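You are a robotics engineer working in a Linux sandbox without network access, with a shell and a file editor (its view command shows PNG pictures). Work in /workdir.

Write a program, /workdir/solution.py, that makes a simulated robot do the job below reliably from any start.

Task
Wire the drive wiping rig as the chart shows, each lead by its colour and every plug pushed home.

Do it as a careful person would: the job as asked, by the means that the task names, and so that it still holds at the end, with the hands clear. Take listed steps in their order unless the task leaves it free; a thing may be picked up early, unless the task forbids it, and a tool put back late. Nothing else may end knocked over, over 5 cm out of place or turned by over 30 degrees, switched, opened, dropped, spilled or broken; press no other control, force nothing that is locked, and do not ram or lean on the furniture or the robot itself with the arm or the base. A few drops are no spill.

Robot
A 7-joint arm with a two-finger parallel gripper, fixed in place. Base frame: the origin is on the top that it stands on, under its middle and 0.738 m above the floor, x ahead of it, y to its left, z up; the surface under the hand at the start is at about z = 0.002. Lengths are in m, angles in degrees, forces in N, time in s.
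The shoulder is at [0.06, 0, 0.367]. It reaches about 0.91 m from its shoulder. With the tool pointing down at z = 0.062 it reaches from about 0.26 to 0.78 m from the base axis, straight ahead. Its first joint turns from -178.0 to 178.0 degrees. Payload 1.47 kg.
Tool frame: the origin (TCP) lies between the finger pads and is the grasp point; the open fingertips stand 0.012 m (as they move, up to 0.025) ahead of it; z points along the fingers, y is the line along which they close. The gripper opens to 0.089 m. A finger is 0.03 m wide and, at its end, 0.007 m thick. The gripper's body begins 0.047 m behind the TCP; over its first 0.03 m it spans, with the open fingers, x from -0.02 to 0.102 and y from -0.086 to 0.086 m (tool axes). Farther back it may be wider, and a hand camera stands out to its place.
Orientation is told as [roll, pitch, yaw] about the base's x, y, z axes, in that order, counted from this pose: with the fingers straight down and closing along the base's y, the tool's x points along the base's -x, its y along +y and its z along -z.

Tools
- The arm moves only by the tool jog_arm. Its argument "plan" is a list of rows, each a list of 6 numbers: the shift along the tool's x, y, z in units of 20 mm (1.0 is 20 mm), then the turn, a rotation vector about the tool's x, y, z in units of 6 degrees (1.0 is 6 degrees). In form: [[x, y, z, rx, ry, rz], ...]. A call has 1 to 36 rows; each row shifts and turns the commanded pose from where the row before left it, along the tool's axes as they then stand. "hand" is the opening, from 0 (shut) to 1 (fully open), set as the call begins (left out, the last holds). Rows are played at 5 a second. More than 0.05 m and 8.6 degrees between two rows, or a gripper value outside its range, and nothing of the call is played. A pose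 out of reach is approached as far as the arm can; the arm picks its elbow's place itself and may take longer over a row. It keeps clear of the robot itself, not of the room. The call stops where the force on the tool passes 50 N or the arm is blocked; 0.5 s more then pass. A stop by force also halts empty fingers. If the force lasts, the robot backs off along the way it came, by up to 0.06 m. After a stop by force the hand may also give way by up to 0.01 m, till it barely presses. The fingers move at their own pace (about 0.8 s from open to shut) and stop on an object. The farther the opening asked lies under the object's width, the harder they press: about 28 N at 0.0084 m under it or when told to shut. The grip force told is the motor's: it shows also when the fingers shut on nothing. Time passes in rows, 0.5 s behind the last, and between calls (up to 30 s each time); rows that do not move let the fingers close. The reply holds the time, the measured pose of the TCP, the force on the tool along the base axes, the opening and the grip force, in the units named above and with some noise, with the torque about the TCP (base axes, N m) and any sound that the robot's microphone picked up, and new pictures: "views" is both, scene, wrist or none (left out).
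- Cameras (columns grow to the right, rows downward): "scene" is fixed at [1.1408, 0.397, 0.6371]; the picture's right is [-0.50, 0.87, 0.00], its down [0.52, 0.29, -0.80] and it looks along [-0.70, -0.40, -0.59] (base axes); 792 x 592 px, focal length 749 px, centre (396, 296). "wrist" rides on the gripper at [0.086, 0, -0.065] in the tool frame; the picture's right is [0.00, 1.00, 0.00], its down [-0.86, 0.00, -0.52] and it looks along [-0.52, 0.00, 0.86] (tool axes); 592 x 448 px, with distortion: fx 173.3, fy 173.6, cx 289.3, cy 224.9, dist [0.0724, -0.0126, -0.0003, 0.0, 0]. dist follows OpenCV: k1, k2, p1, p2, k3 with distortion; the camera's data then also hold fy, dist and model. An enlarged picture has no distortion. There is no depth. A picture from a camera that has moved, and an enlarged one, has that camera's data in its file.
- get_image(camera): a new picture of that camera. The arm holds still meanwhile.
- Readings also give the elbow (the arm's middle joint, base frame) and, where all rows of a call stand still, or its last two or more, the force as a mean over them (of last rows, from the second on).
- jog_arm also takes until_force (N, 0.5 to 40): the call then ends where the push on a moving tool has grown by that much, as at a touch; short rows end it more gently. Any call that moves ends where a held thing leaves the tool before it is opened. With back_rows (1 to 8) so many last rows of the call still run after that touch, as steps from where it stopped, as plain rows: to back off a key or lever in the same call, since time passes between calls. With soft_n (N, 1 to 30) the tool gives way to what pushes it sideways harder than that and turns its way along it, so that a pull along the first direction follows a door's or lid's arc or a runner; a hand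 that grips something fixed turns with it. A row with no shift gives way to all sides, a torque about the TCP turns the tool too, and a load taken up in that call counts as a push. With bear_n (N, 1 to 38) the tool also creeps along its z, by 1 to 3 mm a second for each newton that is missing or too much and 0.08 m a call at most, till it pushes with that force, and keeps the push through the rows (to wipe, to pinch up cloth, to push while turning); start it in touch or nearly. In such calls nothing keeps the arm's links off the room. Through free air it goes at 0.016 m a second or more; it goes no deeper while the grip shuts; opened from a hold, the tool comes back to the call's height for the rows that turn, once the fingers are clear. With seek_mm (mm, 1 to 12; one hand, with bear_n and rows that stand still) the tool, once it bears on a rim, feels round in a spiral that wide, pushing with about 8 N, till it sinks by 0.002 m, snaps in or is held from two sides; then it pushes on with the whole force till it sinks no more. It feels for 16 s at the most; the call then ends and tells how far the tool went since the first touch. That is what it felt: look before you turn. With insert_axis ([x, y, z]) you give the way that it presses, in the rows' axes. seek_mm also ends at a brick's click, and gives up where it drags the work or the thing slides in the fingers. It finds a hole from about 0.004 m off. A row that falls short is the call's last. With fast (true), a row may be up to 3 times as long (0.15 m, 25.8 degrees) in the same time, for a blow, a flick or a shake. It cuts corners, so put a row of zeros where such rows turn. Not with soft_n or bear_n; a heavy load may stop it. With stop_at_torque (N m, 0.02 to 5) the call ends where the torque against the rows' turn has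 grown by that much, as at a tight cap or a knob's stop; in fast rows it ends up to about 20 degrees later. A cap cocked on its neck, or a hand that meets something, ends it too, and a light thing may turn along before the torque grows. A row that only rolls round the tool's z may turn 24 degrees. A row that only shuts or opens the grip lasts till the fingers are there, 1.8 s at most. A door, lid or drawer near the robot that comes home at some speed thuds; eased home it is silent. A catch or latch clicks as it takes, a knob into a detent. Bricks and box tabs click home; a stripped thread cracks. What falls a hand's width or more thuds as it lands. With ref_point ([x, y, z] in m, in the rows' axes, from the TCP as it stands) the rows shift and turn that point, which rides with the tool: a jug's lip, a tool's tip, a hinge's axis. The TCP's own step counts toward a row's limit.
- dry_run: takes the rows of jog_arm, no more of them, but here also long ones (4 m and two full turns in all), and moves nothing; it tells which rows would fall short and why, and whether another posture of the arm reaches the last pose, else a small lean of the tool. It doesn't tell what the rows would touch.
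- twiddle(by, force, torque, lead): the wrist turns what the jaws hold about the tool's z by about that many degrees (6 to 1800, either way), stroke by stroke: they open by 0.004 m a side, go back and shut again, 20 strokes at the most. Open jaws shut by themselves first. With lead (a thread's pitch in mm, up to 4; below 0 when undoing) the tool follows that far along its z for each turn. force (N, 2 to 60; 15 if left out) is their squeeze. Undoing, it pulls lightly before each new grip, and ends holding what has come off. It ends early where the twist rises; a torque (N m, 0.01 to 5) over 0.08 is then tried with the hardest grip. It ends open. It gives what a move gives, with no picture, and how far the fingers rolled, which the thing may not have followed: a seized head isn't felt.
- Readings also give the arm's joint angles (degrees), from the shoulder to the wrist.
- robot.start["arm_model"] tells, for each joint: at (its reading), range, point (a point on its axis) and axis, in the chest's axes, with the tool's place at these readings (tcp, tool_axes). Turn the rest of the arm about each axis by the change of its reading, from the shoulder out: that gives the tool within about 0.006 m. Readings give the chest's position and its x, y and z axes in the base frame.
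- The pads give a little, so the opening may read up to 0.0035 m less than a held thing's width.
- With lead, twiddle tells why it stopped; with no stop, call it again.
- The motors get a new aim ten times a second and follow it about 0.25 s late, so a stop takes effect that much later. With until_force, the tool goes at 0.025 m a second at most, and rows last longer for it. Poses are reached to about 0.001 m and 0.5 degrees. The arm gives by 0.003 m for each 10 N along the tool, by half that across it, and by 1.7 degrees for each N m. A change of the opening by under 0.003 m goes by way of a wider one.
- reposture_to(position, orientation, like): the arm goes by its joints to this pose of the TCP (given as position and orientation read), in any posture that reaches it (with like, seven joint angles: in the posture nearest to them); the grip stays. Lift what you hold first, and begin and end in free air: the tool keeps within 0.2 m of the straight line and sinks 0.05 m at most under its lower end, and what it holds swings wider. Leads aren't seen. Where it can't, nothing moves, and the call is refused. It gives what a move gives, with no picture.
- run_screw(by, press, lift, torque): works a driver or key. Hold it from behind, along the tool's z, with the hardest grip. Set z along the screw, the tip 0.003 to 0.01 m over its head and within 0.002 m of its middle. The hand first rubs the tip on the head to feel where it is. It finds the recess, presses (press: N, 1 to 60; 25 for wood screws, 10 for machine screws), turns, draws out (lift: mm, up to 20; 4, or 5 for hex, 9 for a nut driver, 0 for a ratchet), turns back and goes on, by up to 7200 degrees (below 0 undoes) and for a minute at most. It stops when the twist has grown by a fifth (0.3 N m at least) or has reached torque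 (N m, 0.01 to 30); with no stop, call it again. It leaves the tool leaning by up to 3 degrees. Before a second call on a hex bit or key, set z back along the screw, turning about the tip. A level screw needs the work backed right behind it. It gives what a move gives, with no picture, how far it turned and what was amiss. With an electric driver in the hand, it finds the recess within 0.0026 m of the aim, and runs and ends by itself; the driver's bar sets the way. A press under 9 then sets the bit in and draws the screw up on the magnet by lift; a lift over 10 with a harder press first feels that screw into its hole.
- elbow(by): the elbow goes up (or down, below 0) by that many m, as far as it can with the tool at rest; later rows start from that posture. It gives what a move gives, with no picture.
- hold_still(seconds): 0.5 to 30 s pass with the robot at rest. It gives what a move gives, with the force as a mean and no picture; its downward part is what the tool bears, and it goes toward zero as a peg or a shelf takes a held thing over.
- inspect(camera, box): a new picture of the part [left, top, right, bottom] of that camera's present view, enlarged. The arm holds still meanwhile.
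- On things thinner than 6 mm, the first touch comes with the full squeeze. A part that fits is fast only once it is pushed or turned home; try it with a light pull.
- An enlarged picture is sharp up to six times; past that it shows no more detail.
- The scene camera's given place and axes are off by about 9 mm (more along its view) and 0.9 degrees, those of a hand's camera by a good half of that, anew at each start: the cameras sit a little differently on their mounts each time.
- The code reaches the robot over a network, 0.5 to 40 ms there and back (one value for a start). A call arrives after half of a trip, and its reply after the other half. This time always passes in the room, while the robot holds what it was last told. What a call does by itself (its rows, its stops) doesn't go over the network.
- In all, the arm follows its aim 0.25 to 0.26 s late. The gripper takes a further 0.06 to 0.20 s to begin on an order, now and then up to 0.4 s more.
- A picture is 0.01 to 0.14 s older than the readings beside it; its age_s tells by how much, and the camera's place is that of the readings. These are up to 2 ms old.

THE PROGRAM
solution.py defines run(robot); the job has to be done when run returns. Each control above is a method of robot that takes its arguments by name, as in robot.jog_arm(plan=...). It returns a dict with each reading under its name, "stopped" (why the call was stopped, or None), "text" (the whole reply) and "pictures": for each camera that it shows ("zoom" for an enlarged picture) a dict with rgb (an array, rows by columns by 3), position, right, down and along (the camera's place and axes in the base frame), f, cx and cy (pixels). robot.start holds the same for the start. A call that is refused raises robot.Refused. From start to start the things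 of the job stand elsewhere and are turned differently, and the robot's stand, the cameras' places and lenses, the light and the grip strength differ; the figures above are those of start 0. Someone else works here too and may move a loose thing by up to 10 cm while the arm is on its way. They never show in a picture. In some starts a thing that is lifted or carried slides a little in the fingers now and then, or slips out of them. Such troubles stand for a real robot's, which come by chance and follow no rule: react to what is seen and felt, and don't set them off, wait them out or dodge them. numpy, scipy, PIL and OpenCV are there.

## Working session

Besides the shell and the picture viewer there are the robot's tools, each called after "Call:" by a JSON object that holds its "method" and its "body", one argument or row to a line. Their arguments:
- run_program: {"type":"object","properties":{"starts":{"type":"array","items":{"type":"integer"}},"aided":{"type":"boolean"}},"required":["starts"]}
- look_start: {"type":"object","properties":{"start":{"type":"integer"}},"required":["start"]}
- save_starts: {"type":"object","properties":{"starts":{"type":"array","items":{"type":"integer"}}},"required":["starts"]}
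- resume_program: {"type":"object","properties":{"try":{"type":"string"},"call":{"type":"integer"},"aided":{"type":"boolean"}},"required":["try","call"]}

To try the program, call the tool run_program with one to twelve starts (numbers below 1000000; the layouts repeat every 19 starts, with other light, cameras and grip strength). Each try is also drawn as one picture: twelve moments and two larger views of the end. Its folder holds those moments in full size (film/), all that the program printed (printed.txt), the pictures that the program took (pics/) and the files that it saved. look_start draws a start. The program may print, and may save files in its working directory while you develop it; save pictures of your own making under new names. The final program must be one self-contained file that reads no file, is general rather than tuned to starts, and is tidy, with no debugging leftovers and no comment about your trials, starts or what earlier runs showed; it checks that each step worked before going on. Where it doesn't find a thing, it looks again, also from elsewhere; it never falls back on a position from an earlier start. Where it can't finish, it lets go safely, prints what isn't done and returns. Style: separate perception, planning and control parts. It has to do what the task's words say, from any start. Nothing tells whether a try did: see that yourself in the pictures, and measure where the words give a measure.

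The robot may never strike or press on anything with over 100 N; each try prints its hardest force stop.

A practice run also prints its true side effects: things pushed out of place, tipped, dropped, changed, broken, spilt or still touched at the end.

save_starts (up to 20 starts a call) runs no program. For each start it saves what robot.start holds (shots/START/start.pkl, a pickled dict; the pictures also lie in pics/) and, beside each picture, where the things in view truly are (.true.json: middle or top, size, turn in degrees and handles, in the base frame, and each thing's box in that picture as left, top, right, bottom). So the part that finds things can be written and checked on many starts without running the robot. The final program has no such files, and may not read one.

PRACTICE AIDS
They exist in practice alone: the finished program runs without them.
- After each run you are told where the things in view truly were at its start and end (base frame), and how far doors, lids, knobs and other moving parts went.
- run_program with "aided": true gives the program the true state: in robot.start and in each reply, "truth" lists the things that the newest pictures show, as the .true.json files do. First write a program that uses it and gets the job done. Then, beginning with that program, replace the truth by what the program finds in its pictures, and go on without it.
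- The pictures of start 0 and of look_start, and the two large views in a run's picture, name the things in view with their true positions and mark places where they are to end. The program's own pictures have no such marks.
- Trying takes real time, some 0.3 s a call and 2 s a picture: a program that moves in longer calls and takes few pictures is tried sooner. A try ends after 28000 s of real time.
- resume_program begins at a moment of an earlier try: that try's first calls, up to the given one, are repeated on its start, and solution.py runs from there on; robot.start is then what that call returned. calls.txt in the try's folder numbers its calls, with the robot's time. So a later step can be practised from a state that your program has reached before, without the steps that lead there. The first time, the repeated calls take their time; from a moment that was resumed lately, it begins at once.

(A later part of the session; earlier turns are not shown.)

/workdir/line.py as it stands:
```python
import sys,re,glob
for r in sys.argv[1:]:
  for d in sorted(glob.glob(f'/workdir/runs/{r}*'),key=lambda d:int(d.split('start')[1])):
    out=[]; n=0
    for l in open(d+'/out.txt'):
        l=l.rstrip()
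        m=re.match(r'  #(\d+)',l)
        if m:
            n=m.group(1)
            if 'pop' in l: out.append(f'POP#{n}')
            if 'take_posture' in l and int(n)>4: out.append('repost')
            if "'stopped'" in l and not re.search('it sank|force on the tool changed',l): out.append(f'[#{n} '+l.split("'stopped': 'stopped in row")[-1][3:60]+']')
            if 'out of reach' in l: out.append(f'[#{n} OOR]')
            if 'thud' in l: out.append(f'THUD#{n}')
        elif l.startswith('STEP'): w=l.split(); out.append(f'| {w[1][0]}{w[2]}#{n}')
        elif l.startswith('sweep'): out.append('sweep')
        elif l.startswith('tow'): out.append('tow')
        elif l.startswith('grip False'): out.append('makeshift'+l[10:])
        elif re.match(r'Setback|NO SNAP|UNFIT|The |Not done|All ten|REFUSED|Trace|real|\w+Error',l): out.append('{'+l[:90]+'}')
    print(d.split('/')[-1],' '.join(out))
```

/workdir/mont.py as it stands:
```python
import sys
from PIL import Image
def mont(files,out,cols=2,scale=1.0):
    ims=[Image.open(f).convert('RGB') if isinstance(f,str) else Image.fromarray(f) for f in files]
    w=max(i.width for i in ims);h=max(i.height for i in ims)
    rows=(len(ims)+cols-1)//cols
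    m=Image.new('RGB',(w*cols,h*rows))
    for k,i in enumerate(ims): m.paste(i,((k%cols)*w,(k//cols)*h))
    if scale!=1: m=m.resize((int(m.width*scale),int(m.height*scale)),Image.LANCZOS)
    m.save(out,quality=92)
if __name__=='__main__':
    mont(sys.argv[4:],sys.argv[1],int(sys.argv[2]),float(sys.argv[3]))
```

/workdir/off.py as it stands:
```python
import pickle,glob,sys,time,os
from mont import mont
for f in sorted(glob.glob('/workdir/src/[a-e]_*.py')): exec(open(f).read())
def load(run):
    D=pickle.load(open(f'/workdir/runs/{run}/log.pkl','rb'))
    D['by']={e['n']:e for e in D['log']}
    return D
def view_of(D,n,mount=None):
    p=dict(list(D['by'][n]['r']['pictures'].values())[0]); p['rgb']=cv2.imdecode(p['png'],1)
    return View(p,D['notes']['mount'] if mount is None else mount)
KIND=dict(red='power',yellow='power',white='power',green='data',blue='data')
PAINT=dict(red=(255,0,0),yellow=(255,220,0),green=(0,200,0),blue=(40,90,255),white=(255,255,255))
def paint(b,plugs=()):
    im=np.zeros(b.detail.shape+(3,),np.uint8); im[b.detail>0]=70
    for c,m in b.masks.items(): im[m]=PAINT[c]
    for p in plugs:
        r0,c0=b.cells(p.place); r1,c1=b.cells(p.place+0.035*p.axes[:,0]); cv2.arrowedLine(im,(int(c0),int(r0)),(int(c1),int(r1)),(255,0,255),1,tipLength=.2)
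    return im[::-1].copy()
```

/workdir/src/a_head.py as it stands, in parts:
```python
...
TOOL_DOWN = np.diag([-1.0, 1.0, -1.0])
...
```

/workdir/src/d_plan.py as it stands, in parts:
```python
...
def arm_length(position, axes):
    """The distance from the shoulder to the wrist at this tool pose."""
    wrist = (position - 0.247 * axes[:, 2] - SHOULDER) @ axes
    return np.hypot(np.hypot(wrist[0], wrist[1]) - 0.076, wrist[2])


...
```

Call:
{"method": "run_program", "body": {
  "starts": [380000,380020,380040,380060,380080,380100,380120,380140,380160,380320,380340,380360]
}}

```text
start 380000: the program ran to its end; ended at 448 s after 270 calls; force stops 0; side effects: none; picture: runs/022_start380000/film.png
truly, at the start (base frame, m): green data lead middle [0.698, 0.131, 0.005]; green lead plug middle [0.798, 0.043, 0.01], turned -148.0 degrees; green lead plug middle [0.733, 0.003, 0.01], turned -148.0 degrees; yellow power lead middle [0.742, 0.07, 0.012]; yellow lead plug middle [0.715, -0.057, 0.01], turned 152.0 degrees; yellow lead plug middle [0.648, -0.022, 0.01], turned 152.0 degrees; red power lead middle [0.564, 0.11, 0.005]; red lead plug middle [0.56, -0.023, 0.01], turned 162.0 degrees; red lead plug middle [0.487, 0.001, 0.01], turned 162.0 degrees; blue data lead middle [0.324, 0.115, 0.005]; blue lead plug middle [0.411, 0.014, 0.01], turned -156.0 degrees; blue lead plug middle [0.341, -0.017, 0.01], turned -156.0 degrees; white power lead middle [0.305, 0.156, 0.005]; white lead plug middle [0.29, 0.024, 0.01], turned 157.0 degrees; white lead plug middle [0.22, 0.054, 0.01], turned 157.0 degrees
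truly, at the end (base frame, m): green data lead middle [0.614, -0.006, 0.027]; green lead plug middle [0.702, -0.101, 0.038], turned -178.0 degrees; green lead plug middle [0.633, -0.101, 0.038], turned -180.0 degrees; yellow power lead middle [0.604, 0.0, 0.023]; yellow lead plug middle [0.747, -0.102, 0.038], turned -179.0 degrees; yellow lead plug middle [0.459, -0.102, 0.038], turned 180.0 degrees; red power lead middle [0.518, 0.023, 0.017]; red lead plug middle [0.557, -0.102, 0.038], turned -180.0 degrees; red lead plug middle [0.497, -0.102, 0.038], turned -180.0 degrees; blue data lead middle [0.469, 0.012, 0.022]; blue lead plug middle [0.595, -0.101, 0.038], turned -180.0 degrees; blue lead plug middle [0.351, -0.101, 0.038], turned 180.0 degrees; white power lead middle [0.38, 0.021, 0.019]; white lead plug middle [0.421, -0.102, 0.038], turned 180.0 degrees; white lead plug middle [0.307, -0.102, 0.038], turned 180.0 degrees; wiring chart middle [0.513, -0.372, 0.135], turned -179.0 degrees

start 380020: the program ran to its end; ended at 426 s after 252 calls; force stops 0; side effects: none; picture: runs/022_start380020/film.png
truly, at the start (base frame, m): green data lead middle [0.573, -0.549, 0.005]; green lead plug middle [0.525, -0.673, 0.009], turned 142.0 degrees; green lead plug middle [0.464, -0.626, 0.01], turned 142.0 degrees; yellow power lead middle [0.51, -0.323, 0.005]; yellow lead plug middle [0.456, -0.445, 0.01], turned 140.0 degrees; yellow lead plug middle [0.398, -0.396, 0.01], turned 140.0 degrees; red power lead middle [0.461, -0.228, 0.005]; red lead plug middle [0.378, -0.332, 0.01], turned 125.0 degrees; red lead plug middle [0.334, -0.269, 0.01], turned 125.0 degrees; blue data lead middle [0.332, -0.099, 0.007];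 blue lead plug middle [0.305, -0.227, 0.01], turned 150.0 degrees; blue lead plug middle [0.239, -0.189, 0.01], turned 150.0 degrees; white power lead middle [0.418, -0.054, -0.002]; white lead plug middle [0.333, -0.156, 0.01], turned 124.0 degrees; white lead plug middle [0.291, -0.093, 0.01], turned 124.0 degrees; wiring chart middle [0.063, -0.521, 0.135], turned 137.0 degrees
truly, at the end (base frame, m): green data lead middle [0.498, -0.394, 0.02]; green lead plug middle [0.426, -0.498, 0.039], turned 135.0 degrees; green lead plug middle [0.376, -0.448, 0.038], turned 135.0 degrees; yellow power lead middle [0.429, -0.352, 0.024]; yellow lead plug middle [0.456, -0.528, 0.038], turned 138.0 degrees; yellow lead plug middle [0.253, -0.326, 0.038], turned 134.0 degrees; red power lead middle [0.382, -0.279, 0.017]; red lead plug middle [0.322, -0.395, 0.038], turned 135.0 degrees; red lead plug middle [0.28, -0.352, 0.038], turned 136.0 degrees; blue data lead middle [0.342, -0.254, 0.021]; blue lead plug middle [0.349, -0.421, 0.039], turned 137.0 degrees; blue lead plug middle [0.177, -0.249, 0.038], turned 134.0 degrees; white power lead middle [0.263, -0.179, 0.022]; white lead plug middle [0.145, -0.218, 0.038], turned 135.0 degrees; white lead plug middle [0.226, -0.299, 0.038], turned 136.0 degrees; wiring chart middle [0.063, -0.521, 0.135], turned 137.0 degrees
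truly, parts that move: parts box lid flap turns from 90 (shut) to 0 (open) degrees: 0 at the start, 0 to 0 on the way, 0 at the end

start 380040: the program ran to its end; ended at 387 s after 237 calls; force stops 0; side effects: none; picture: runs/022_start380040/film.png
truly, at the start (base frame, m): green data lead middle [0.753, 0.137, 0.005]; green lead plug middle [0.819, 0.021, 0.01], turned -166.0 degrees; green lead plug middle [0.745, 0.004, 0.01], turned -173.0 degrees; yellow power lead middle [0.648, 0.177, 0.005]; yellow lead plug middle [0.669, 0.055, 0.01], turned 173.0 degrees; yellow lead plug middle [0.604, 0.045, 0.01], turned 172.0 degrees; red power lead middle [0.453, 0.136, 0.005]; red lead plug middle [0.547, 0.042, 0.01], turned -152.0 degrees; red lead plug middle [0.481, 0.006, 0.01], turned -152.0 degrees; blue data lead middle [0.456, 0.218, 0.004]; blue lead plug middle [0.53, 0.107, 0.01], turned -163.0 degrees; blue lead plug middle [0.457, 0.085, 0.01], turned -164.0 degrees; white power lead middle [0.241, 0.138, 0.005]; white lead plug middle [0.292, 0.015, 0.01], turned -174.0 degrees; white lead plug middle [0.217, 0.007, 0.01], turned -174.0 degrees
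truly, at the end (base frame, m): green data lead middle [0.666, 0.074, 0.018]; green lead plug middle [0.703, -0.051, 0.038], turned 180.0 degrees; green lead plug middle [0.633, -0.051, 0.038], turned 180.0 degrees; yellow power lead middle [0.604, 0.053, 0.024]; yellow lead plug middle [0.747, -0.052, 0.038], turned -180.0 degrees; yellow lead plug middle [0.459, -0.052, 0.038], turned -180.0 degrees; red power lead middle [0.525, 0.074, 0.017]; red lead plug middle [0.557, -0.052, 0.038], turned -180.0 degrees; red lead plug middle [0.497, -0.052, 0.038], turned -179.0 degrees; blue data lead middle [0.473, 0.062, 0.022]; blue lead plug middle [0.595, -0.051, 0.038], turned -179.0 degrees; blue lead plug middle [0.351, -0.051, 0.038], turned 180.0 degrees; white power lead middle [0.365, 0.074, 0.019]; white lead plug middle [0.421, -0.052, 0.038], turned -180.0 degrees; white lead plug middle [0.307, -0.052, 0.038], turned -180.0 degrees; wiring chart middle [0.547, -0.305, 0.135], turned -180.0 degrees
truly, parts that move: parts box lid flap turns from 90 (shut) to 0 (open) degrees: 0 at the start, 0 to 0 on the way, 0 at the end

start 380060: the program ran to its end; ended at 459 s after 277 calls; force stops 2, the hardest at 71 N; side effects: none; picture: runs/022_start380060/film.png
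truly, at the start (base frame, m): green data lead middle [0.783, 0.113, 0.005]; green lead plug middle [0.831, -0.011, 0.01], turned -176.0 degrees; green lead plug middle [0.755, -0.016, 0.01], turned -176.0 degrees; yellow power lead middle [0.665, 0.144, 0.005]; yellow lead plug middle [0.668, 0.011, 0.01], turned 165.0 degrees; yellow lead plug middle [0.595, 0.031, 0.01], turned 165.0 degrees; red power lead middle [0.451, 0.165, 0.005]; red lead plug middle [0.546, 0.072, 0.01], turned -151.0 degrees; red lead plug middle [0.48, 0.035, 0.01], turned -151.0 degrees; blue data lead middle [0.324, 0.109, 0.005]; blue lead plug middle [0.352, -0.021, 0.01], turned 176.0 degrees; blue lead plug middle [0.276, -0.016, 0.01], turned 174.0 degrees; white power lead middle [0.274, 0.183, 0.006]; white lead plug middle [0.265, 0.052, 0.01], turned 156.0 degrees; white lead plug middle [0.193, 0.076, 0.01], turned 160.0 degrees
truly, at the end (base frame, m): green data lead middle [0.604, 0.073, 0.018]; green lead plug middle [0.653, -0.051, 0.038], turned -179.0 degrees; green lead plug middle [0.583, -0.051, 0.038], turned -180.0 degrees; yellow power lead middle [0.554, 0.053, 0.023]; yellow lead plug middle [0.697, -0.052, 0.038], turned -180.0 degrees; yellow lead plug middle [0.409, -0.052, 0.038], turned -180.0 degrees; red power lead middle [0.486, 0.073, 0.017]; red lead plug middle [0.507, -0.052, 0.038], turned -180.0 degrees; red lead plug middle [0.447, -0.052, 0.038], turned -180.0 degrees; blue data lead middle [0.422, 0.062, 0.02]; blue lead plug middle [0.545, -0.051, 0.038], turned -179.0 degrees; blue lead plug middle [0.301, -0.051, 0.038], turned 180.0 degrees; white power lead middle [0.319, 0.074, 0.017]; white lead plug middle [0.371, -0.052, 0.038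], turned -180.0 degrees; white lead plug middle [0.257, -0.051, 0.037], turned 180.0 degrees

start 380080: the program ran to its end; ended at 376 s after 220 calls; force stops 0; side effects: none; picture: runs/022_start380080/film.png
truly, at the start (base frame, m): green data lead middle [0.775, 0.115, 0.004]; green lead plug middle [0.816, -0.012, 0.01], turned -179.0 degrees; green lead plug middle [0.74, -0.014, 0.01], turned -179.0 degrees; yellow power lead middle [0.671, 0.028, 0.005]; yellow lead plug middle [0.679, -0.104, 0.01], turned 167.0 degrees; yellow lead plug middle [0.605, -0.087, 0.01], turned 167.0 degrees; red power lead middle [0.492, 0.062, 0.005]; red lead plug middle [0.546, -0.048, 0.01], turned -157.0 degrees; red lead plug middle [0.476, -0.078, 0.01], turned -157.0 degrees; blue data lead middle [0.372, 0.131, 0.003]; blue lead plug middle [0.447, 0.003, 0.01], turned -162.0 degrees; blue lead plug middle [0.353, 0.012, 0.01], turned -164.0 degrees; white power lead middle [0.29, 0.046, 0.005]; white lead plug middle [0.287, -0.087, 0.01], turned 161.0 degrees; white lead plug middle [0.215, -0.063, 0.01], turned 161.0 degrees; wiring chart middle [0.539, -0.423, 0.135], turned 178.0 degrees
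truly, at the end (base frame, m): green data lead middle [0.659, -0.026, 0.021]; green lead plug middle [0.702, -0.15, 0.039], turned -179.0 degrees; green lead plug middle [0.633, -0.151, 0.038], turned -180.0 degrees; yellow power lead middle [0.603, -0.047, 0.022]; yellow lead plug middle [0.747, -0.152, 0.038], turned -179.0 degrees; yellow lead plug middle [0.459, -0.152, 0.038], turned -180.0 degrees; red power lead middle [0.549, -0.029, 0.017]; red lead plug middle [0.557, -0.152, 0.038], turned -180.0 degrees; red lead plug middle [0.497, -0.152, 0.038], turned -180.0 degrees; blue data lead middle [0.472, -0.038, 0.02]; blue lead plug middle [0.595, -0.151, 0.038], turned -180.0 degrees; blue lead plug middle [0.351, -0.151, 0.038], turned 179.0 degrees; white power lead middle [0.369, -0.026, 0.019]; white lead plug middle [0.421, -0.152, 0.038], turned -180.0 degrees; white lead plug middle [0.307, -0.152, 0.038], turned -180.0 degrees
truly, parts that move: parts box lid flap turns from 90 (shut) to 0 (open) degrees: 0 at the start, 0 to 0 on the way, 0 at the end

start 380100: the program ran to its end; ended at 412 s after 258 calls; force stops 0; side effects: none; picture: runs/022_start380100/film.png
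truly, at the start (base frame, m): green data lead middle [0.757, 0.127, 0.005]; green lead plug middle [0.8, 0.0, 0.01], turned -178.0 degrees; green lead plug middle [0.724, -0.002, 0.01], turned -178.0 degrees; yellow power lead middle [0.716, 0.065, 0.006]; yellow lead plug middle [0.715, -0.062, 0.01], turned 166.0 degrees; yellow lead plug middle [0.641, -0.043, 0.01], turned 166.0 degrees; red power lead middle [0.549, 0.086, 0.005]; red lead plug middle [0.561, -0.046, 0.01], turned 169.0 degrees; red lead plug middle [0.487, -0.032, 0.01], turned 169.0 degrees; blue data lead middle [0.419, 0.081, 0.005]; blue lead plug middle [0.429, -0.052, 0.01], turned 167.0 degrees; blue lead plug middle [0.355, -0.035, 0.01], turned 167.0 degrees; white power lead middle [0.23, 0.102, 0.005]; white lead plug middle [0.297, -0.013, 0.01], turned -167.0 degrees; white lead plug middle [0.223, -0.031, 0.01], turned -167.0 degrees
truly, at the end (base frame, m): green data lead middle [0.679, 0.024, 0.018]; green lead plug middle [0.703, -0.101, 0.038], turned 180.0 degrees; green lead plug middle [0.633, -0.101, 0.037], turned -180.0 degrees; yellow power lead middle [0.608, 0.001, 0.023]; yellow lead plug middle [0.746, -0.101, 0.038], turned -177.0 degrees; yellow lead plug middle [0.459, -0.101, 0.038], turned 179.0 degrees; red power lead middle [0.518, 0.023, 0.017]; red lead plug middle [0.557, -0.102, 0.038], turned -180.0 degrees; red lead plug middle [0.497, -0.102, 0.038], turned -180.0 degrees; blue data lead middle [0.472, 0.012, 0.021]; blue lead plug middle [0.595, -0.101, 0.038], turned -180.0 degrees; blue lead plug middle [0.351, -0.101, 0.038], turned 180.0 degrees; white power lead middle [0.356, 0.009, 0.021]; white lead plug middle [0.307, -0.102, 0.038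], turned -180.0 degrees; white lead plug middle [0.421, -0.102, 0.038], turned -179.0 degrees; wiring chart middle [0.548, -0.366, 0.135], turned 178.0 degrees

start 380120: the program ran to its end; ended at 414 s after 260 calls; force stops 0; side effects: none; picture: runs/022_start380120/film.png
truly, at the start (base frame, m): green data lead middle [0.729, 0.134, 0.006]; green lead plug middle [0.813, 0.031, 0.01], turned -161.0 degrees; green lead plug middle [0.742, 0.001, 0.01], turned -157.0 degrees; yellow power lead middle [0.701, 0.171, 0.005]; yellow lead plug middle [0.692, 0.039, 0.01], turned 160.0 degrees; yellow lead plug middle [0.62, 0.065, 0.01], turned 160.0 degrees; red power lead middle [0.55, 0.127, 0.005]; red lead plug middle [0.565, -0.005, 0.01], turned 170.0 degrees; red lead plug middle [0.49, 0.009, 0.01], turned 170.0 degrees; blue data lead middle [0.296, 0.133, 0.005]; blue lead plug middle [0.386, 0.036, 0.01], turned -160.0 degrees; blue lead plug middle [0.318, 0.002, 0.01], turned -154.0 degrees; white power lead middle [0.266, 0.16, 0.006]; white lead plug middle [0.268, 0.028, 0.01], turned 169.0 degrees; white lead plug middle [0.195, 0.047, 0.01], turned 165.0 degrees; parts box lid flap middle [0.06, 0.052, 0.002], turned to 0.0 degrees (shut 90.0, open 0.0)
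truly, at the end (base frame, m): green data lead middle [0.67, 0.074, 0.018]; green lead plug middle [0.703, -0.051, 0.038], turned -180.0 degrees; green lead plug middle [0.633, -0.051, 0.038], turned 180.0 degrees; yellow power lead middle [0.601, 0.053, 0.023]; yellow lead plug middle [0.747, -0.052, 0.038], turned -179.0 degrees; yellow lead plug middle [0.459, -0.052, 0.038], turned -180.0 degrees; red power lead middle [0.502, 0.069, 0.017]; red lead plug middle [0.557, -0.052, 0.038], turned -180.0 degrees; red lead plug middle [0.497, -0.052, 0.038], turned -179.0 degrees; blue data lead middle [0.471, 0.062, 0.021]; blue lead plug middle [0.595, -0.051, 0.038], turned -179.0 degrees; blue lead plug middle [0.351, -0.051, 0.038], turned 179.0 degrees; white power lead middle [0.358, 0.073, 0.019]; white lead plug middle [0.421, -0.052, 0.038], turned -180.0 degrees; white lead plug middle [0.307, -0.052, 0.038], turned -179.0 degrees; wiring chart middle [0.507, -0.318, 0.135], turned 176.0 degrees
truly, parts that move: parts box lid flap turns from 90 (shut) to 0 (open) degrees: 0 at the start, 0 to 0 on the way, 0 at the end

start 380140: the program ran to its end; ended at 399 s after 248 calls; force stops 0; side effects: none; picture: runs/022_start380140/film.png
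truly, at the start (base frame, m): green data lead middle [0.637, -0.359, 0.0]; green lead plug middle [0.578, -0.489, 0.01], turned 145.0 degrees; green lead plug middle [0.533, -0.421, 0.01], turned 144.0 degrees; yellow power lead middle [0.573, -0.417, 0.005]; yellow lead plug middle [0.462, -0.493, 0.01], turned 107.0 degrees; yellow lead plug middle [0.441, -0.42, 0.01], turned 110.0 degrees; red power lead middle [0.462, -0.372, 0.005]; red lead plug middle [0.405, -0.492, 0.01], turned 138.0 degrees; red lead plug middle [0.348, -0.441, 0.01], turned 138.0 degrees; blue data lead middle [0.449, -0.221, 0.004]; blue lead plug middle [0.393, -0.342, 0.01], turned 139.0 degrees; blue lead plug middle [0.336, -0.292, 0.01], turned 139.0 degrees; white power lead middle [0.338, -0.116, 0.004]; white lead plug middle [0.232, -0.196, 0.01], turned 110.0 degrees; white lead plug middle [0.205, -0.125, 0.01], turned 110.0 degrees
truly, at the end (base frame, m): green data lead middle [0.49, -0.456, 0.018]; green lead plug middle [0.426, -0.569, 0.038], turned 135.0 degrees; green lead plug middle [0.376, -0.519, 0.038], turned 135.0 degrees; yellow power lead middle [0.428, -0.424, 0.023]; yellow lead plug middle [0.456, -0.6, 0.038], turned 136.0 degrees; yellow lead plug middle [0.253, -0.396, 0.038], turned 135.0 degrees; red power lead middle [0.404, -0.378, 0.017]; red lead plug middle [0.322, -0.466, 0.038], turned 135.0 degrees; red lead plug middle [0.28, -0.423, 0.038], turned 135.0 degrees; blue data lead middle [0.346, -0.329, 0.019]; blue lead plug middle [0.349, -0.492, 0.037], turned 136.0 degrees; blue lead plug middle [0.177, -0.32, 0.038], turned 134.0 degrees; white power lead middle [0.269, -0.236, 0.018]; white lead plug middle [0.226, -0.369, 0.038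], turned 136.0 degrees; white lead plug middle [0.145, -0.289, 0.038], turned 135.0 degrees; wiring chart middle [0.108, -0.636, 0.135], turned 136.0 degrees
truly, parts that move: parts box left lid wing turns from 90 (shut) to 0 (open) degrees: 0 at the start, 0 to 0 on the way, 0 at the end; parts box right lid wing turns from 90 (shut) to 0 (open) degrees: 0 at the start, 0 to 0 on the way, 0 at the end

start 380160: the program ran to its end; ended at 478 s after 286 calls; force stops 0; side effects: none; picture: runs/022_start380160/film.png
truly, at the start (base frame, m): green data lead middle [0.752, 0.025, 0.005]; green lead plug middle [0.858, -0.056, 0.009], turned -144.0 degrees; green lead plug middle [0.796, -0.1, 0.01], turned -144.0 degrees; yellow power lead middle [0.643, 0.149, 0.005]; yellow lead plug middle [0.642, 0.016, 0.01], turned 163.0 degrees; yellow lead plug middle [0.57, 0.038, 0.01], turned 163.0 degrees; red power lead middle [0.507, 0.154, 0.005]; red lead plug middle [0.522, 0.022, 0.01], turned 170.0 degrees; red lead plug middle [0.447, 0.035, 0.01], turned 170.0 degrees; blue data lead middle [0.32, 0.165, 0.005]; blue lead plug middle [0.372, 0.071, 0.01], turned -143.0 degrees; blue lead plug middle [0.311, 0.026, 0.01], turned -143.0 degrees; white power lead middle [0.253, 0.233, 0.002]; white lead plug middle [0.263, 0.101, 0.01], turned 168.0 degrees; white lead plug middle [0.189, 0.116, 0.01], turned 168.0 degrees
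truly, at the end (base frame, m): green data lead middle [0.62, 0.074, 0.018]; green lead plug middle [0.654, -0.051, 0.038], turned 177.0 degrees; green lead plug middle [0.583, -0.051, 0.038], turned 180.0 degrees; yellow power lead middle [0.553, 0.052, 0.023]; yellow lead plug middle [0.697, -0.052, 0.038], turned -179.0 degrees; yellow lead plug middle [0.409, -0.052, 0.038], turned -180.0 degrees; red power lead middle [0.467, 0.072, 0.015]; red lead plug middle [0.507, -0.052, 0.038], turned -179.0 degrees; red lead plug middle [0.447, -0.052, 0.038], turned -180.0 degrees; blue data lead middle [0.416, 0.057, 0.02]; blue lead plug middle [0.545, -0.051, 0.038], turned -179.0 degrees; blue lead plug middle [0.301, -0.051, 0.038], turned -180.0 degrees; white power lead middle [0.382, 0.032, 0.027]; white lead plug middle [0.371, -0.052, 0.038], turned 180.0 degrees; white lead plug middle [0.257, -0.052, 0.038], turned 179.0 degrees; wiring chart middle [0.441, -0.317, 0.135], turned 177.0 degrees
truly, parts that move: parts box lid flap turns from 90 (shut) to 0 (open) degrees: 0 at the start, 0 to 0 on the way, 0 at the end

start 380320: the program ran to its end; ended at 431 s after 258 calls; force stops 0; side effects: none; picture: runs/022_start380320/film.png
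truly, at the start (base frame, m): green data lead middle [0.793, 0.107, 0.005]; green lead plug middle [0.842, -0.017, 0.01], turned -175.0 degrees; green lead plug middle [0.766, -0.024, 0.01], turned -175.0 degrees; yellow power lead middle [0.669, 0.077, 0.005]; yellow lead plug middle [0.694, -0.054, 0.01], turned 174.0 degrees; yellow lead plug middle [0.618, -0.046, 0.01], turned 174.0 degrees; red power lead middle [0.519, 0.125, 0.005]; red lead plug middle [0.565, -0.001, 0.01], turned -176.0 degrees; red lead plug middle [0.489, -0.005, 0.01], turned -176.0 degrees; blue data lead middle [0.382, 0.073, 0.005]; blue lead plug middle [0.432, -0.05, 0.01], turned -175.0 degrees; blue lead plug middle [0.356, -0.057, 0.01], turned -174.0 degrees; white power lead middle [0.343, 0.064, 0.006]; white lead plug middle [0.307, -0.068, 0.01], turned 151.0 degrees; white lead plug middle [0.245, -0.021, 0.01], turned 149.0 degrees; wiring chart middle [0.493, -0.357, 0.135], turned 180.0 degrees
truly, at the end (base frame, m): green data lead middle [0.674, 0.024, 0.019]; green lead plug middle [0.703, -0.101, 0.038], turned 180.0 degrees; green lead plug middle [0.633, -0.101, 0.038], turned -180.0 degrees; yellow power lead middle [0.604, 0.003, 0.023]; yellow lead plug middle [0.747, -0.102, 0.038], turned -179.0 degrees; yellow lead plug middle [0.459, -0.102, 0.038], turned 180.0 degrees; red power lead middle [0.528, 0.024, 0.017]; red lead plug middle [0.557, -0.102, 0.038], turned -180.0 degrees; red lead plug middle [0.497, -0.102, 0.038], turned -180.0 degrees; blue data lead middle [0.484, 0.004, 0.02]; blue lead plug middle [0.595, -0.101, 0.038], turned -179.0 degrees; blue lead plug middle [0.351, -0.101, 0.038], turned 179.0 degrees; white power lead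 middle [0.389, 0.017, 0.019]; white lead plug middle [0.421, -0.102, 0.038], turned -180.0 degrees; white lead plug middle [0.307, -0.102, 0.038], turned -179.0 degrees; wiring chart middle [0.493, -0.357, 0.135], turned 180.0 degrees
truly, parts that move: parts box left lid wing turns from 90 (shut) to 0 (open) degrees: 0 at the start, 0 to 0 on the way, 0 at the end

start 380340: the program ran to its end; ended at 375 s after 229 calls; force stops 0; side effects: none; picture: runs/022_start380340/film.png
truly, at the start (base frame, m): green data lead middle [0.788, 0.051, 0.004]; green lead plug middle [0.817, -0.079, 0.01], turned 176.0 degrees; green lead plug middle [0.741, -0.073, 0.01], turned 176.0 degrees; yellow power lead middle [0.657, -0.028, 0.005]; yellow lead plug middle [0.723, -0.143, 0.01], turned -167.0 degrees; yellow lead plug middle [0.649, -0.16, 0.01], turned -167.0 degrees; red power lead middle [0.514, 0.034, 0.005]; red lead plug middle [0.591, -0.079, 0.01], turned -163.0 degrees; red lead plug middle [0.517, -0.095, 0.01], turned -162.0 degrees; blue data lead middle [0.419, 0.041, 0.005]; blue lead plug middle [0.437, -0.092, 0.01], turned 174.0 degrees; blue lead plug middle [0.363, -0.078, 0.01], turned 170.0 degrees; white power lead middle [0.215, -0.054, 0.005]; white lead plug middle [0.289, -0.165, 0.01], turned -163.0 degrees; white lead plug middle [0.216, -0.187, 0.01], turned -163.0 degrees
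truly, at the end (base frame, m): green data lead middle [0.659, -0.076, 0.02]; green lead plug middle [0.703, -0.201, 0.039], turned -179.0 degrees; green lead plug middle [0.633, -0.201, 0.038], turned -180.0 degrees; yellow power lead middle [0.603, -0.098, 0.022]; yellow lead plug middle [0.747, -0.202, 0.038], turned -180.0 degrees; yellow lead plug middle [0.459, -0.202, 0.038], turned -180.0 degrees; red power lead middle [0.529, -0.077, 0.017]; red lead plug middle [0.557, -0.202, 0.038], turned -180.0 degrees; red lead plug middle [0.497, -0.202, 0.038], turned -180.0 degrees; blue data lead middle [0.472, -0.088, 0.019]; blue lead plug middle [0.595, -0.201, 0.038], turned -179.0 degrees; blue lead plug middle [0.351, -0.201, 0.038], turned 179.0 degrees; white power lead middle [0.369, -0.076, 0.019]; white lead plug middle [0.421, -0.202, 0.038], turned -179.0 degrees; white lead plug middle [0.307, -0.202, 0.038], turned -180.0 degrees
truly, parts that move: parts box lid flap turns from 90 (shut) to 0 (open) degrees: 0 at the start, 0 to 0 on the way, 0 at the end

start 380360: the program ran to its end; ended at 401 s after 244 calls; force stops 0; side effects: none; picture: runs/022_start380360/film.png
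truly, at the start (base frame, m): green data lead middle [0.755, 0.096, 0.005]; green lead plug middle [0.812, -0.024, 0.01], turned -170.0 degrees; green lead plug middle [0.737, -0.035, 0.01], turned -173.0 degrees; yellow power lead middle [0.636, 0.146, 0.006]; yellow lead plug middle [0.662, 0.014, 0.01], turned 176.0 degrees; yellow lead plug middle [0.591, 0.024, 0.01], turned 173.0 degrees; red power lead middle [0.587, 0.091, 0.005]; red lead plug middle [0.604, -0.041, 0.01], turned 171.0 degrees; red lead plug middle [0.529, -0.029, 0.01], turned 171.0 degrees; blue data lead middle [0.394, 0.071, 0.005]; blue lead plug middle [0.414, -0.061, 0.01], turned 171.0 degrees; blue lead plug middle [0.339, -0.05, 0.01], turned 171.0 degrees; white power lead middle [0.344, 0.142, 0.006]; white lead plug middle [0.387, 0.014, 0.01], turned -177.0 degrees; white lead plug middle [0.311, 0.015, 0.01], turned -180.0 degrees; wiring chart middle [0.503, -0.368, 0.135], turned -176.0 degrees
truly, at the end (base frame, m): green data lead middle [0.659, 0.024, 0.019]; green lead plug middle [0.703, -0.101, 0.038], turned -180.0 degrees; green lead plug middle [0.633, -0.101, 0.038], turned -180.0 degrees; yellow power lead middle [0.596, 0.001, 0.019]; yellow lead plug middle [0.747, -0.102, 0.038], turned -179.0 degrees; yellow lead plug middle [0.459, -0.102, 0.038], turned 180.0 degrees; red power lead middle [0.522, 0.023, 0.017]; red lead plug middle [0.557, -0.102, 0.038], turned -180.0 degrees; red lead plug middle [0.497, -0.102, 0.038], turned -179.0 degrees; blue data lead middle [0.47, 0.012, 0.021]; blue lead plug middle [0.595, -0.101, 0.038], turned -180.0 degrees; blue lead plug middle [0.351, -0.101, 0.038], turned 179.0 degrees; white power lead middle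 [0.358, 0.024, 0.019]; white lead plug middle [0.421, -0.102, 0.038], turned -180.0 degrees; white lead plug middle [0.307, -0.102, 0.038], turned -180.0 degrees; wiring chart middle [0.503, -0.368, 0.135], turned -176.0 degrees
```

```bash
cd /workdir; python3 line.py 022
```

```text
022_start380000 | r4#21 | r5#40 | w0#60 repost | w2#84 sweep {Setback: something lies under the fingers beside the white plug.} | w2#98 sweep {Setback: something lies under the fingers beside the white plug.} | y9#112 | y3#132 | g8#151 | g7#170 sweep | w2#191 tow | w2#205 sweep | b1#227 | b6#245 sweep {All ten plugs are home.} {real time 580}
022_start380020 | r4#20 | r5#38 | b1#56 | y9#75 | y3#93 | b6#111 | g7#129 tow | g8#144 | g7#162 sweep | w2#184 sweep makeshift 14.8 | w0#202 sweep repost | w2#227 sweep {All ten plugs are home.} {real time 548}
022_start380040 | g7#21 | g8#41 makeshift 18.9 | g8#56 | w2#74 | w0#92 | b6#112 sweep | b1#133 sweep | r5#155 sweep | r4#175 | y9#194 | y3#212 sweep {All ten plugs are home.} {real time 541}
022_start380060 | r5#21 | r4#39 | g7#57 | g8#77 makeshift 18.6 | g8#94 | y9#113 sweep | y3#135 sweep | b1#157 | b6#177 | w2#197 | w0#215 tow [#220  the force on the tool passed its limit at 50 N (the ', '] | w0#229 [#245 OOR] [#246 OOR] [#247 OOR] repost [#248 248 take_posture/straighten_up t421 p[264.7 -47.5  65.9] ] repost {The white plug in socket 1 is seated anew.} POP#263 {All ten plugs are home.} {real time 602}
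022_start380080 | r4#21 | r5#42 | b1#62 sweep | y9#82 | y3#103 | b6#123 | g7#141 | g8#159 | w2#177 | w0#197 {All ten plugs are home.} {real time 482}
022_start380100 | r4#21 | r5#40 | w0#62 | b1#84 | b6#103 | w2#125 makeshift 14.8 repost | w2#143 | y9#161 | y3#183 | g8#202 | g7#220 sweep {Setback: the green plug has moved.} | g7#231 sweep {All ten plugs are home.} {real time 529}
022_start380120 | r4#21 | r5#40 | w2#61 | w0#81 | b6#101 | b1#122 sweep makeshift 18.0 | b1#140 | g7#160 | g8#179 | y9#198 tow | y3#214 sweep | y9#235 sweep {All ten plugs are home.} {real time 553}
022_start380140 | r4#21 | r5#39 | w0#60 | g7#78 | w2#98 sweep | b6#120 sweep | b1#142 | g8#161 | y3#179 sweep {NO SNAP} | y9#207 {The yellow plug in socket 4 is seated anew.} POP#234 {All ten plugs are home.} {real time 562}
022_start380160 | r4#21 | r5#41 | w2#61 sweep | w0#81 | g7#100 | g8#121 makeshift 17.9 | b1#136 | b6#155 sweep {Setback: the cables over the blue plug do not give way.} repost | b6#168 sweep {Setback: something lies under the fingers beside the blue plug.} | b6#186 tow | b6#200 sweep | g8#222 | y9#241 sweep | y3#262 sweep {All ten plugs are home.} {real time 631}
022_start380320 | r5#21 | r4#39 | y9#59 | g8#78 tow | b1#93 | y3#112 | g7#130 sweep [#140  the held thing left the tool; the commanded pose is '}] {Setback: the hand was stopped on its way.} | b6#145 | w2#164 makeshift 15.6 | g8#179 | g7#197 | w2#215 | w0#236 {All ten plugs are home.} {real time 583}
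022_start380340 repost | r5#23 | r4#43 | b1#63 | b6#85 | w2#105 | w0#125 | y9#144 | y3#165 | g7#184 | g8#205 {All ten plugs are home.} {real time 486}
022_start380360 | g8#21 {UNFIT} | y3#39 sweep | y9#61 | r4#81 | r5#100 | g7#121 sweep | g8#143 | b1#161 | w0#180 | b6#200 | w2#222 {All ten plugs are home.} {real time 526}
```

```bash
cd /workdir && cat seg.sh; ./seg.sh 022_start380060 212 225 | cut -c1-330; ./seg.sh 022_start380060 238 268 | cut -c1-330
```

```text
#!/bin/bash
sed -n "/#$2 /,/#$3 /p" runs/$1/out.txt | grep -v 'inspect $' | sed "s/'stopped': 'stopped in row//; s/it sank and bears again, or is held from two sides/SANK/; s/the force on the tool changed by as much as was aske\?/FORCE/; s/the tool went since the first touch/went/; s/ j[-0-9]*,[-0-9]*//; s/np.float64//g; s/  */ /g" | cut -c1-230
 #212 travel/survey t360 p[338. 71.8 236.8] o[0.0, 0.1, -89.7] F[0.8 0.1 0.4] g30.0 
 #214 travel/survey t362 p[638.3 69.8 235.3] o[-0.2, 0.1, -90.2] F[-0.7 0.5 -0.8] g30.0 
 costs [('w', 0, (-0.15))]
STEP white 0 [-284. 141. 9.] phi -30.0
tow [-262. 179. 29.] [61. 51. 0.]
 #216 travel/tow t366 p[212.5 116.7 102. ] o[0.1, -9.9, -121.0] F[0.1 0.4 1.2] g14.1 
 #218 travel/tow t368 p[213.9 117. 46.8] o[0.0, -9.9, -118.6] F[ 0.1 -0.2 0. ] g14.1 
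 #219 tow/wire t370 p[215.6 117.9 32.6] o[0.0, -9.9, -118.6] F[-0.2 0.1 0.3] g14.1 
 #220 tow/wire t372 p[216.7 117.3 29.4] o[0.1, -9.8, -118.1] F[-0.1 -0.9 -0.6] g14.1 { 8: the force on the tool passed its limit at 50 N (the ', 'stops so far': '1, the hardest at 50 N'}
 #221 tow/wire t374 p[216.6 117.2 29.3] o[0.0, -9.9, -118.2] F[-0.3 0. 0.3] g3.3 {'stops so far': '1, the hardest at 50 N'}
 #222 tow/wire t374 p[217.1 117.4 38.3] o[0.0, -9.8, -118.2] F[-0.4 -0.5 -0.8] g3.3 {'stops so far': '1, the hardest at 50 N'}
 #223 tow/wire t379 p[279.1 169.1 35.9] o[0.0, -9.8, -118.2] F[ 1.5 0. -0.1] g3.3 {'stops so far': '1, the hardest at 50 N'}
 #224 let_go/tow t380 p[278.9 168.9 35.8] o[0.0, -9.8, -118.2] F[-0.2 0.2 0.1] g14.5 {'stops so far': '1, the hardest at 50 N'}
 #225 rise/let_go t381 p[278.1 168.5 87.5] o[0.0, -9.8, -118.1] F[ 0.8 -0.7 0.1] g14.5 {'stops so far': '1, the hardest at 50 N'}
 #238 grasp/pick_up t398 p[243.5 133.7 28.4] o[0.0, 0.4, -145.7] F[0.1 0. 0.3] g14.8 {'stops so far': '1, the hardest at 50 N'}
grip True 14.8
 #239 travel/carry t406 p[257.5 17. 88. ] o[0.0, 0.3, -90.1] F[-0.3 -0.5 0.1] g15.1 {'stops so far': '1, the hardest at 50 N'}
 #240 travel/carry t411 p[255.7 -19.5 56.2] o[0.1, 0.3, -90.0] F[ 0.4 0.1 -0.4] g15.1 {'stops so far': '1, the hardest at 50 N'}
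expected white [255.7 -23.1 37. ] h-90 pitch0.1 roll0 a0.00
held white [254.6 -23.7 36.4] h-90 pitch1.4 roll0 a0.79
 #242 settle/insert t412 p[256.1 -29.5 57.3] o[0.1, 0.3, -90.0] F[-0.6 -0.3 0. ] g15.1 {'stops so far': '1, the hardest at 50 N'}
 #243 push_home/insert t416 p[257. -44.7 56.7] o[0.0, 1.4, -89.9] F[1.6 6.8 0.1] g14.7 { 3: SANK; ', 'went': [0.0003, -0.0073, -0.0004], 'heard': 'snap', 'stops so far': '1, the hardest at 50 N'}
pushed white [257. -47.9 37.5] h-90 pitch-1.0 roll0 a-1.47
 #244 let_go/push_home t417 p[257. -44.7 56.7] o[0.0, 1.5, -89.9] F[0.2 0.2 0. ] g22.5 {'stops so far': '1, the hardest at 50 N'}
 #245 rise/let_go t418 p[257.4 -44.7 67.6] o[0.1, 1.3, -89.9] F[ 0.3 1.3 -1. ] g22.5 {'out of reach, approached as far as the arm can': "row 1 (row 1: the arm can't take that pose from this posture; short by", 'stops so far': '1, 
 #246 rise/straighten_up t419 p[257.3 -44.6 67.6] o[0.1, 1.3, -89.9] F[0.1 0. 0.2] g22.5 {'out of reach, approached as far as the arm can': "row 1 (row 1: the arm can't take that pose from this posture; short by", 'stops so far': 
 #247 straighten_up/sight_seats t420 p[257.3 -44.6 67.6] o[0.1, 1.3, -89.9] F[-0.3 0.1 0. ] g22.5 {'out of reach, approached as far as the arm can': "row 1 (row 1: the arm can't take that pose from this posture; short by", 'stops 
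 #248 take_posture/straighten_up t421 p[264.7 -47.5 65.9] o[-4.6, -0.3, -90.2] F[-0.6 -3.1 6.4] g24.6 {'stopped': 'the force on the tool passed its limit at 71 N (the readings are from ', 'stops so far': '2, the hardest at 71 N'}
 #249 rise/straighten_up t423 p[259.8 -47.4 201.6] o[-4.1, -1.0, -89.2] F[0.4 0.3 0.1] g24.7 {'stops so far': '2, the hardest at 71 N'}
 #250 straighten_up/sight_seats t426 p[526.3 86.7 358.2] o[-4.3, -1.1, -89.2] F[ 0.3 -0.6 0.3] g24.7 {'stops so far': '2, the hardest at 71 N'}
 #251 take_posture/straighten_up t427 p[526.9 87. 360.2] o[-0.3, 0.1, -90.0] F[0. 0.7 0.1] g24.7 {'stops so far': '2, the hardest at 71 N'}
 #252 travel/sight_seats t429 p[643.8 -63.7 115.8] o[0.2, -0.2, -90.1] F[-1. 0.7 1.1] g88.4 {'stops so far': '2, the hardest at 71 N'}
seat 7 proud 0.2 green [583.1 -46.8 37.7] h-89 pitch1.2 roll-2 a0.98
seat 8 proud 0.2 green [652.9 -47. 37.8] h-89 pitch0.1 roll1 a1.00
seat 9 proud -0.1 yellow [697. -47.3 37.8] h-91 pitch1.3 roll1 a0.93
 #254 travel/sight_seats t431 p[475.2 -63. 115.3] o[0.3, -0.2, -90.0] F[-0.2 -1.7 0.4] g88.4 {'stops so far': '2, the hardest at 71 N'}
seat 3 proud -0.1 yellow [408.5 -46.9 37.7] h-89 pitch1.2 roll-0 a0.98
seat 4 proud -0.0 red [446.5 -46.8 37.9] h-90 pitch0.5 roll-0 a1.00
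seat 5 proud -0.0 red [506.5 -46.9 37.7] h-90 pitch0.7 roll0 a0.96
seat 6 proud -0.1 blue [544.4 -47.1 37.7] h-90 pitch1.1 roll1 a0.96
 #256 travel/sight_seats t434 p[309.6 -60.6 113.6] o[0.3, -0.2, -90.1] F[-0.1 -0.2 0.1] g88.4 {'stops so far': '2, the hardest at 71 N'}
seat 0 proud 1.6 white [257.5 -44.8 37.8] h-92 pitch0.3 roll11 a0.74
seat 1 proud -0.0 blue [300.7 -46.6 37.8] h-90 pitch0.1 roll0 a1.00
seat 2 proud -0.2 white [370.3 -46.9 37.8] h-90 pitch0.8 roll1 a0.89
The white plug in socket 1 is seated anew.
 #258 travel/come_down t435 p[259.9 -40.3 71.9] o[-0.1, 0.2, -92.9] F[-0.1 0.3 -0.3] g23.4 {'stops so far': '2, the hardest at 71 N'}
 #259 settle/reseat t436 p[259.2 -40.6 73. ] o[-0.1, 0.2, -92.4] F[-0.2 0.1 -0.6] g23.4 {'stops so far': '2, the hardest at 71 N'}
 #260 settle/reseat t437 p[258. -41.1 73.7] o[-0.1, 0.2, -92.4] F[-0.2 -0.5 1. ] g23.4 {'stops so far': '2, the hardest at 71 N'}
 #261 grasp/reseat t439 p[257.3 -41.7 56.6] o[0.2, -0.2, -92.4] F[-0.2 -0.6 -0.2] g23.4 {'stops so far': '2, the hardest at 71 N'}
 #262 grasp/reseat t441 p[257.8 -41.1 58.4] o[0.3, -0.3, -92.3] F[-0.2 1.7 5. ] g17.8 {'stops so far': '2, the hardest at 71 N'}
 #263 back_out/reseat t442 p[257.2 -21.2 56.1] o[0.2, -0.2, -92.4] F[-0.7 0.2 -0.4] g15.7 {'heard': 'pop', 'stops so far': '2, the hardest at 71 N'}
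 #264 settle/back_out t443 p[256.9 -21.5 58.7] o[0.0, 0.0, -90.0] F[-0.9 -0.8 0. ] g15.7 {'stops so far': '2, the hardest at 71 N'}
expected white [256.9 -25.1 38. ] h-90 pitch-0.0 roll0 a0.00
held white [256.2 -24.4 38.5] h-90 pitch1.0 roll0 a0.82
 #266 settle/insert t444 p[256.6 -29.6 58.5] o[0.0, 0.0, -90.1] F[ 0. 0.7 -0.6] g15.7 {'stops so far': '2, the hardest at 71 N'}
 #267 push_home/insert t448 p[257.1 -41.7 58.9] o[-0.4, 1.0, -89.9] F[ 0.4 7.3 -0.6] g14.8 { 3: SANK; ', 'went': [0.0001, -0.0061, 0.0008], 'heard': 'snap', 'stops so far': '2, the hardest at 71 N'}
pushed white [257. -45. 38.2] h-90 pitch-1.0 roll-0 a1.47
 #268 let_go/push_home t450 p[257.1 -41.7 58.9] o[-0.4, 0.9, -89.9] F[-0.4 0.1 0.4] g22.8 {'stops so far': '2, the hardest at 71 N'}
```

```bash
cd /workdir && python3 - <<'EOF'
from off import *
D=load('022_start380060')
for n in (220,245,246,247,248):
    e=D['by'][n]; r=e['r']; print(n,{k:v for k,v in r.items() if k in('stopped','joint angles','elbow') or k.startswith('out of')})
for n in (197,212,216,219,229,238,239,240,243,244,249,250,251,258):
    r=D['by'][n]['r']
    if 'position' in r:
        ax=Rotation.from_euler("xyz", r["orientation"], degrees=True).as_matrix() @ TOOL_DOWN
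        print(n,r['joint angles'],round(arm_length(np.array(r['position']),ax),3))
print(np.array(D['by'][245]['kw']['plan']).round(2))
import pickle
s=pickle.load(open(glob.glob('shots/*/start.pkl')[0],'rb'))
m=s['arm_model']; print([j['range'] for j in (m['joints'] if isinstance(m,dict) else m)])
EOF
grep -l "out of reach" runs/0*/out.txt | while read f; do echo $f $(grep -c "out of reach" $f); done | tail; grep -h "passed its limit" runs/01[1-9]*/out.txt runs/02*/out.txt | cut -c1-200
```

```text
220 {'stopped': 'stopped in row 8: the force on the tool passed its limit at 50 N (the readings are from after the stop); the commanded pose is now the measured one', 'joint angles': [42.7, 16.3, -12.0, 170.2, -37.6, 2.9, 6.7], 'elbow': [0.1643, 0.0817, 0.6349]}
245 {'stopped': None, 'joint angles': [-49.3, 2.7, 21.6, 178.4, -37.4, -0.4, -80.4], 'elbow': [0.1154, -0.0361, 0.6555], 'out of reach, approached as far as the arm can': "row 1 (row 1: the arm can't take that pose from this posture; short by 0.009 m and 0.0 degrees)"}
246 {'stopped': None, 'joint angles': [-49.2, 2.7, 21.4, 178.4, -37.4, -0.4, -80.4], 'elbow': [0.1154, -0.0361, 0.6555], 'out of reach, approached as far as the arm can': "row 1 (row 1: the arm can't take that pose from this posture; short by 0.021 m and 0.0 degrees)"}
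247 {'stopped': None, 'joint angles': [-49.2, 2.7, 21.4, 178.4, -37.4, -0.4, -80.4], 'elbow': [0.1154, -0.0361, 0.6555], 'out of reach, approached as far as the arm can': "row 1 (row 1: the arm can't take that pose from this posture; short by 0.037 m and 0.0 degrees)"}
248 {'stopped': 'the force on the tool passed its limit at 71 N (the readings are from after the stop); the commanded pose is now the measured one', 'joint angles': [-46.9, 3.2, 26.5, 174.8, -26.3, 7.3, -83.9], 'elbow': [0.1215, -0.03, 0.6569]}
212 [20.6, -29.8, -6.4, 160.2, -4.1, 49.5, -72.6] 0.241
216 [38.7, -12.9, 0.6, 176.5, -7.6, 25.9, -12.7] 0.157
219 [41.3, 15.0, -10.3, 170.6, -36.5, 4.0, 6.4] 0.178
238 [36.6, 19.4, -0.6, 172.9, -0.8, -12.7, 2.4] 0.175
239 [22.3, -9.8, -31.0, 181.2, -33.3, 8.7, -65.3] 0.126
240 [12.1, 8.9, -32.8, 177.7, -45.2, -7.3, -65.3] 0.136
243 [-13.0, 8.3, -17.1, 176.1, -48.7, -4.9, -71.4] 0.142
244 [-13.0, 8.3, -17.1, 176.1, -48.7, -4.9, -71.4] 0.142
249 [-15.4, -44.2, 4.7, 174.2, 1.7, 53.7, -103.9] 0.169
250 [-8.6, 3.5, 19.8, 107.0, -1.5, 74.2, -79.0] 0.483
251 [-8.9, 0.1, 19.4, 111.3, 0.1, 68.9, -79.5] 0.467
258 [-12.1, -0.6, 6.9, 180.0, 17.1, 0.8, -109.4] 0.137
[[ 0.03  0.   -1.    0.    0.    0.  ]
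 [-0.05  0.29 -0.57  0.    0.    0.  ]]
runs/008_start3/out.txt 1
runs/010_start2/out.txt 3
runs/010_start3/out.txt 34
runs/010_start4/out.txt 8
runs/011_start27/out.txt 3
runs/011_start37/out.txt 1
runs/022_start380060/out.txt 3
  #220 tow/wire t372 p[216.7 117.3  29.4] o[0.1, -9.8, -118.1] F[-0.1 -0.9 -0.6] g14.1 j-12,7 {'stopped': 'stopped in row 8: the force on the tool passed its limit at 50 N (the ', 'stops so far': '1, 
  #248 take_posture/straighten_up t421 p[264.7 -47.5  65.9] o[-4.6, -0.3, -90.2] F[-0.6 -3.1  6.4] g24.6 j26,-84 {'stopped': 'the force on the tool passed its limit at 71 N (the readings are from ', 'Traceback (most recent call last):
  File "<stdin>", line 13, in <module>
KeyError: 'joints'
```

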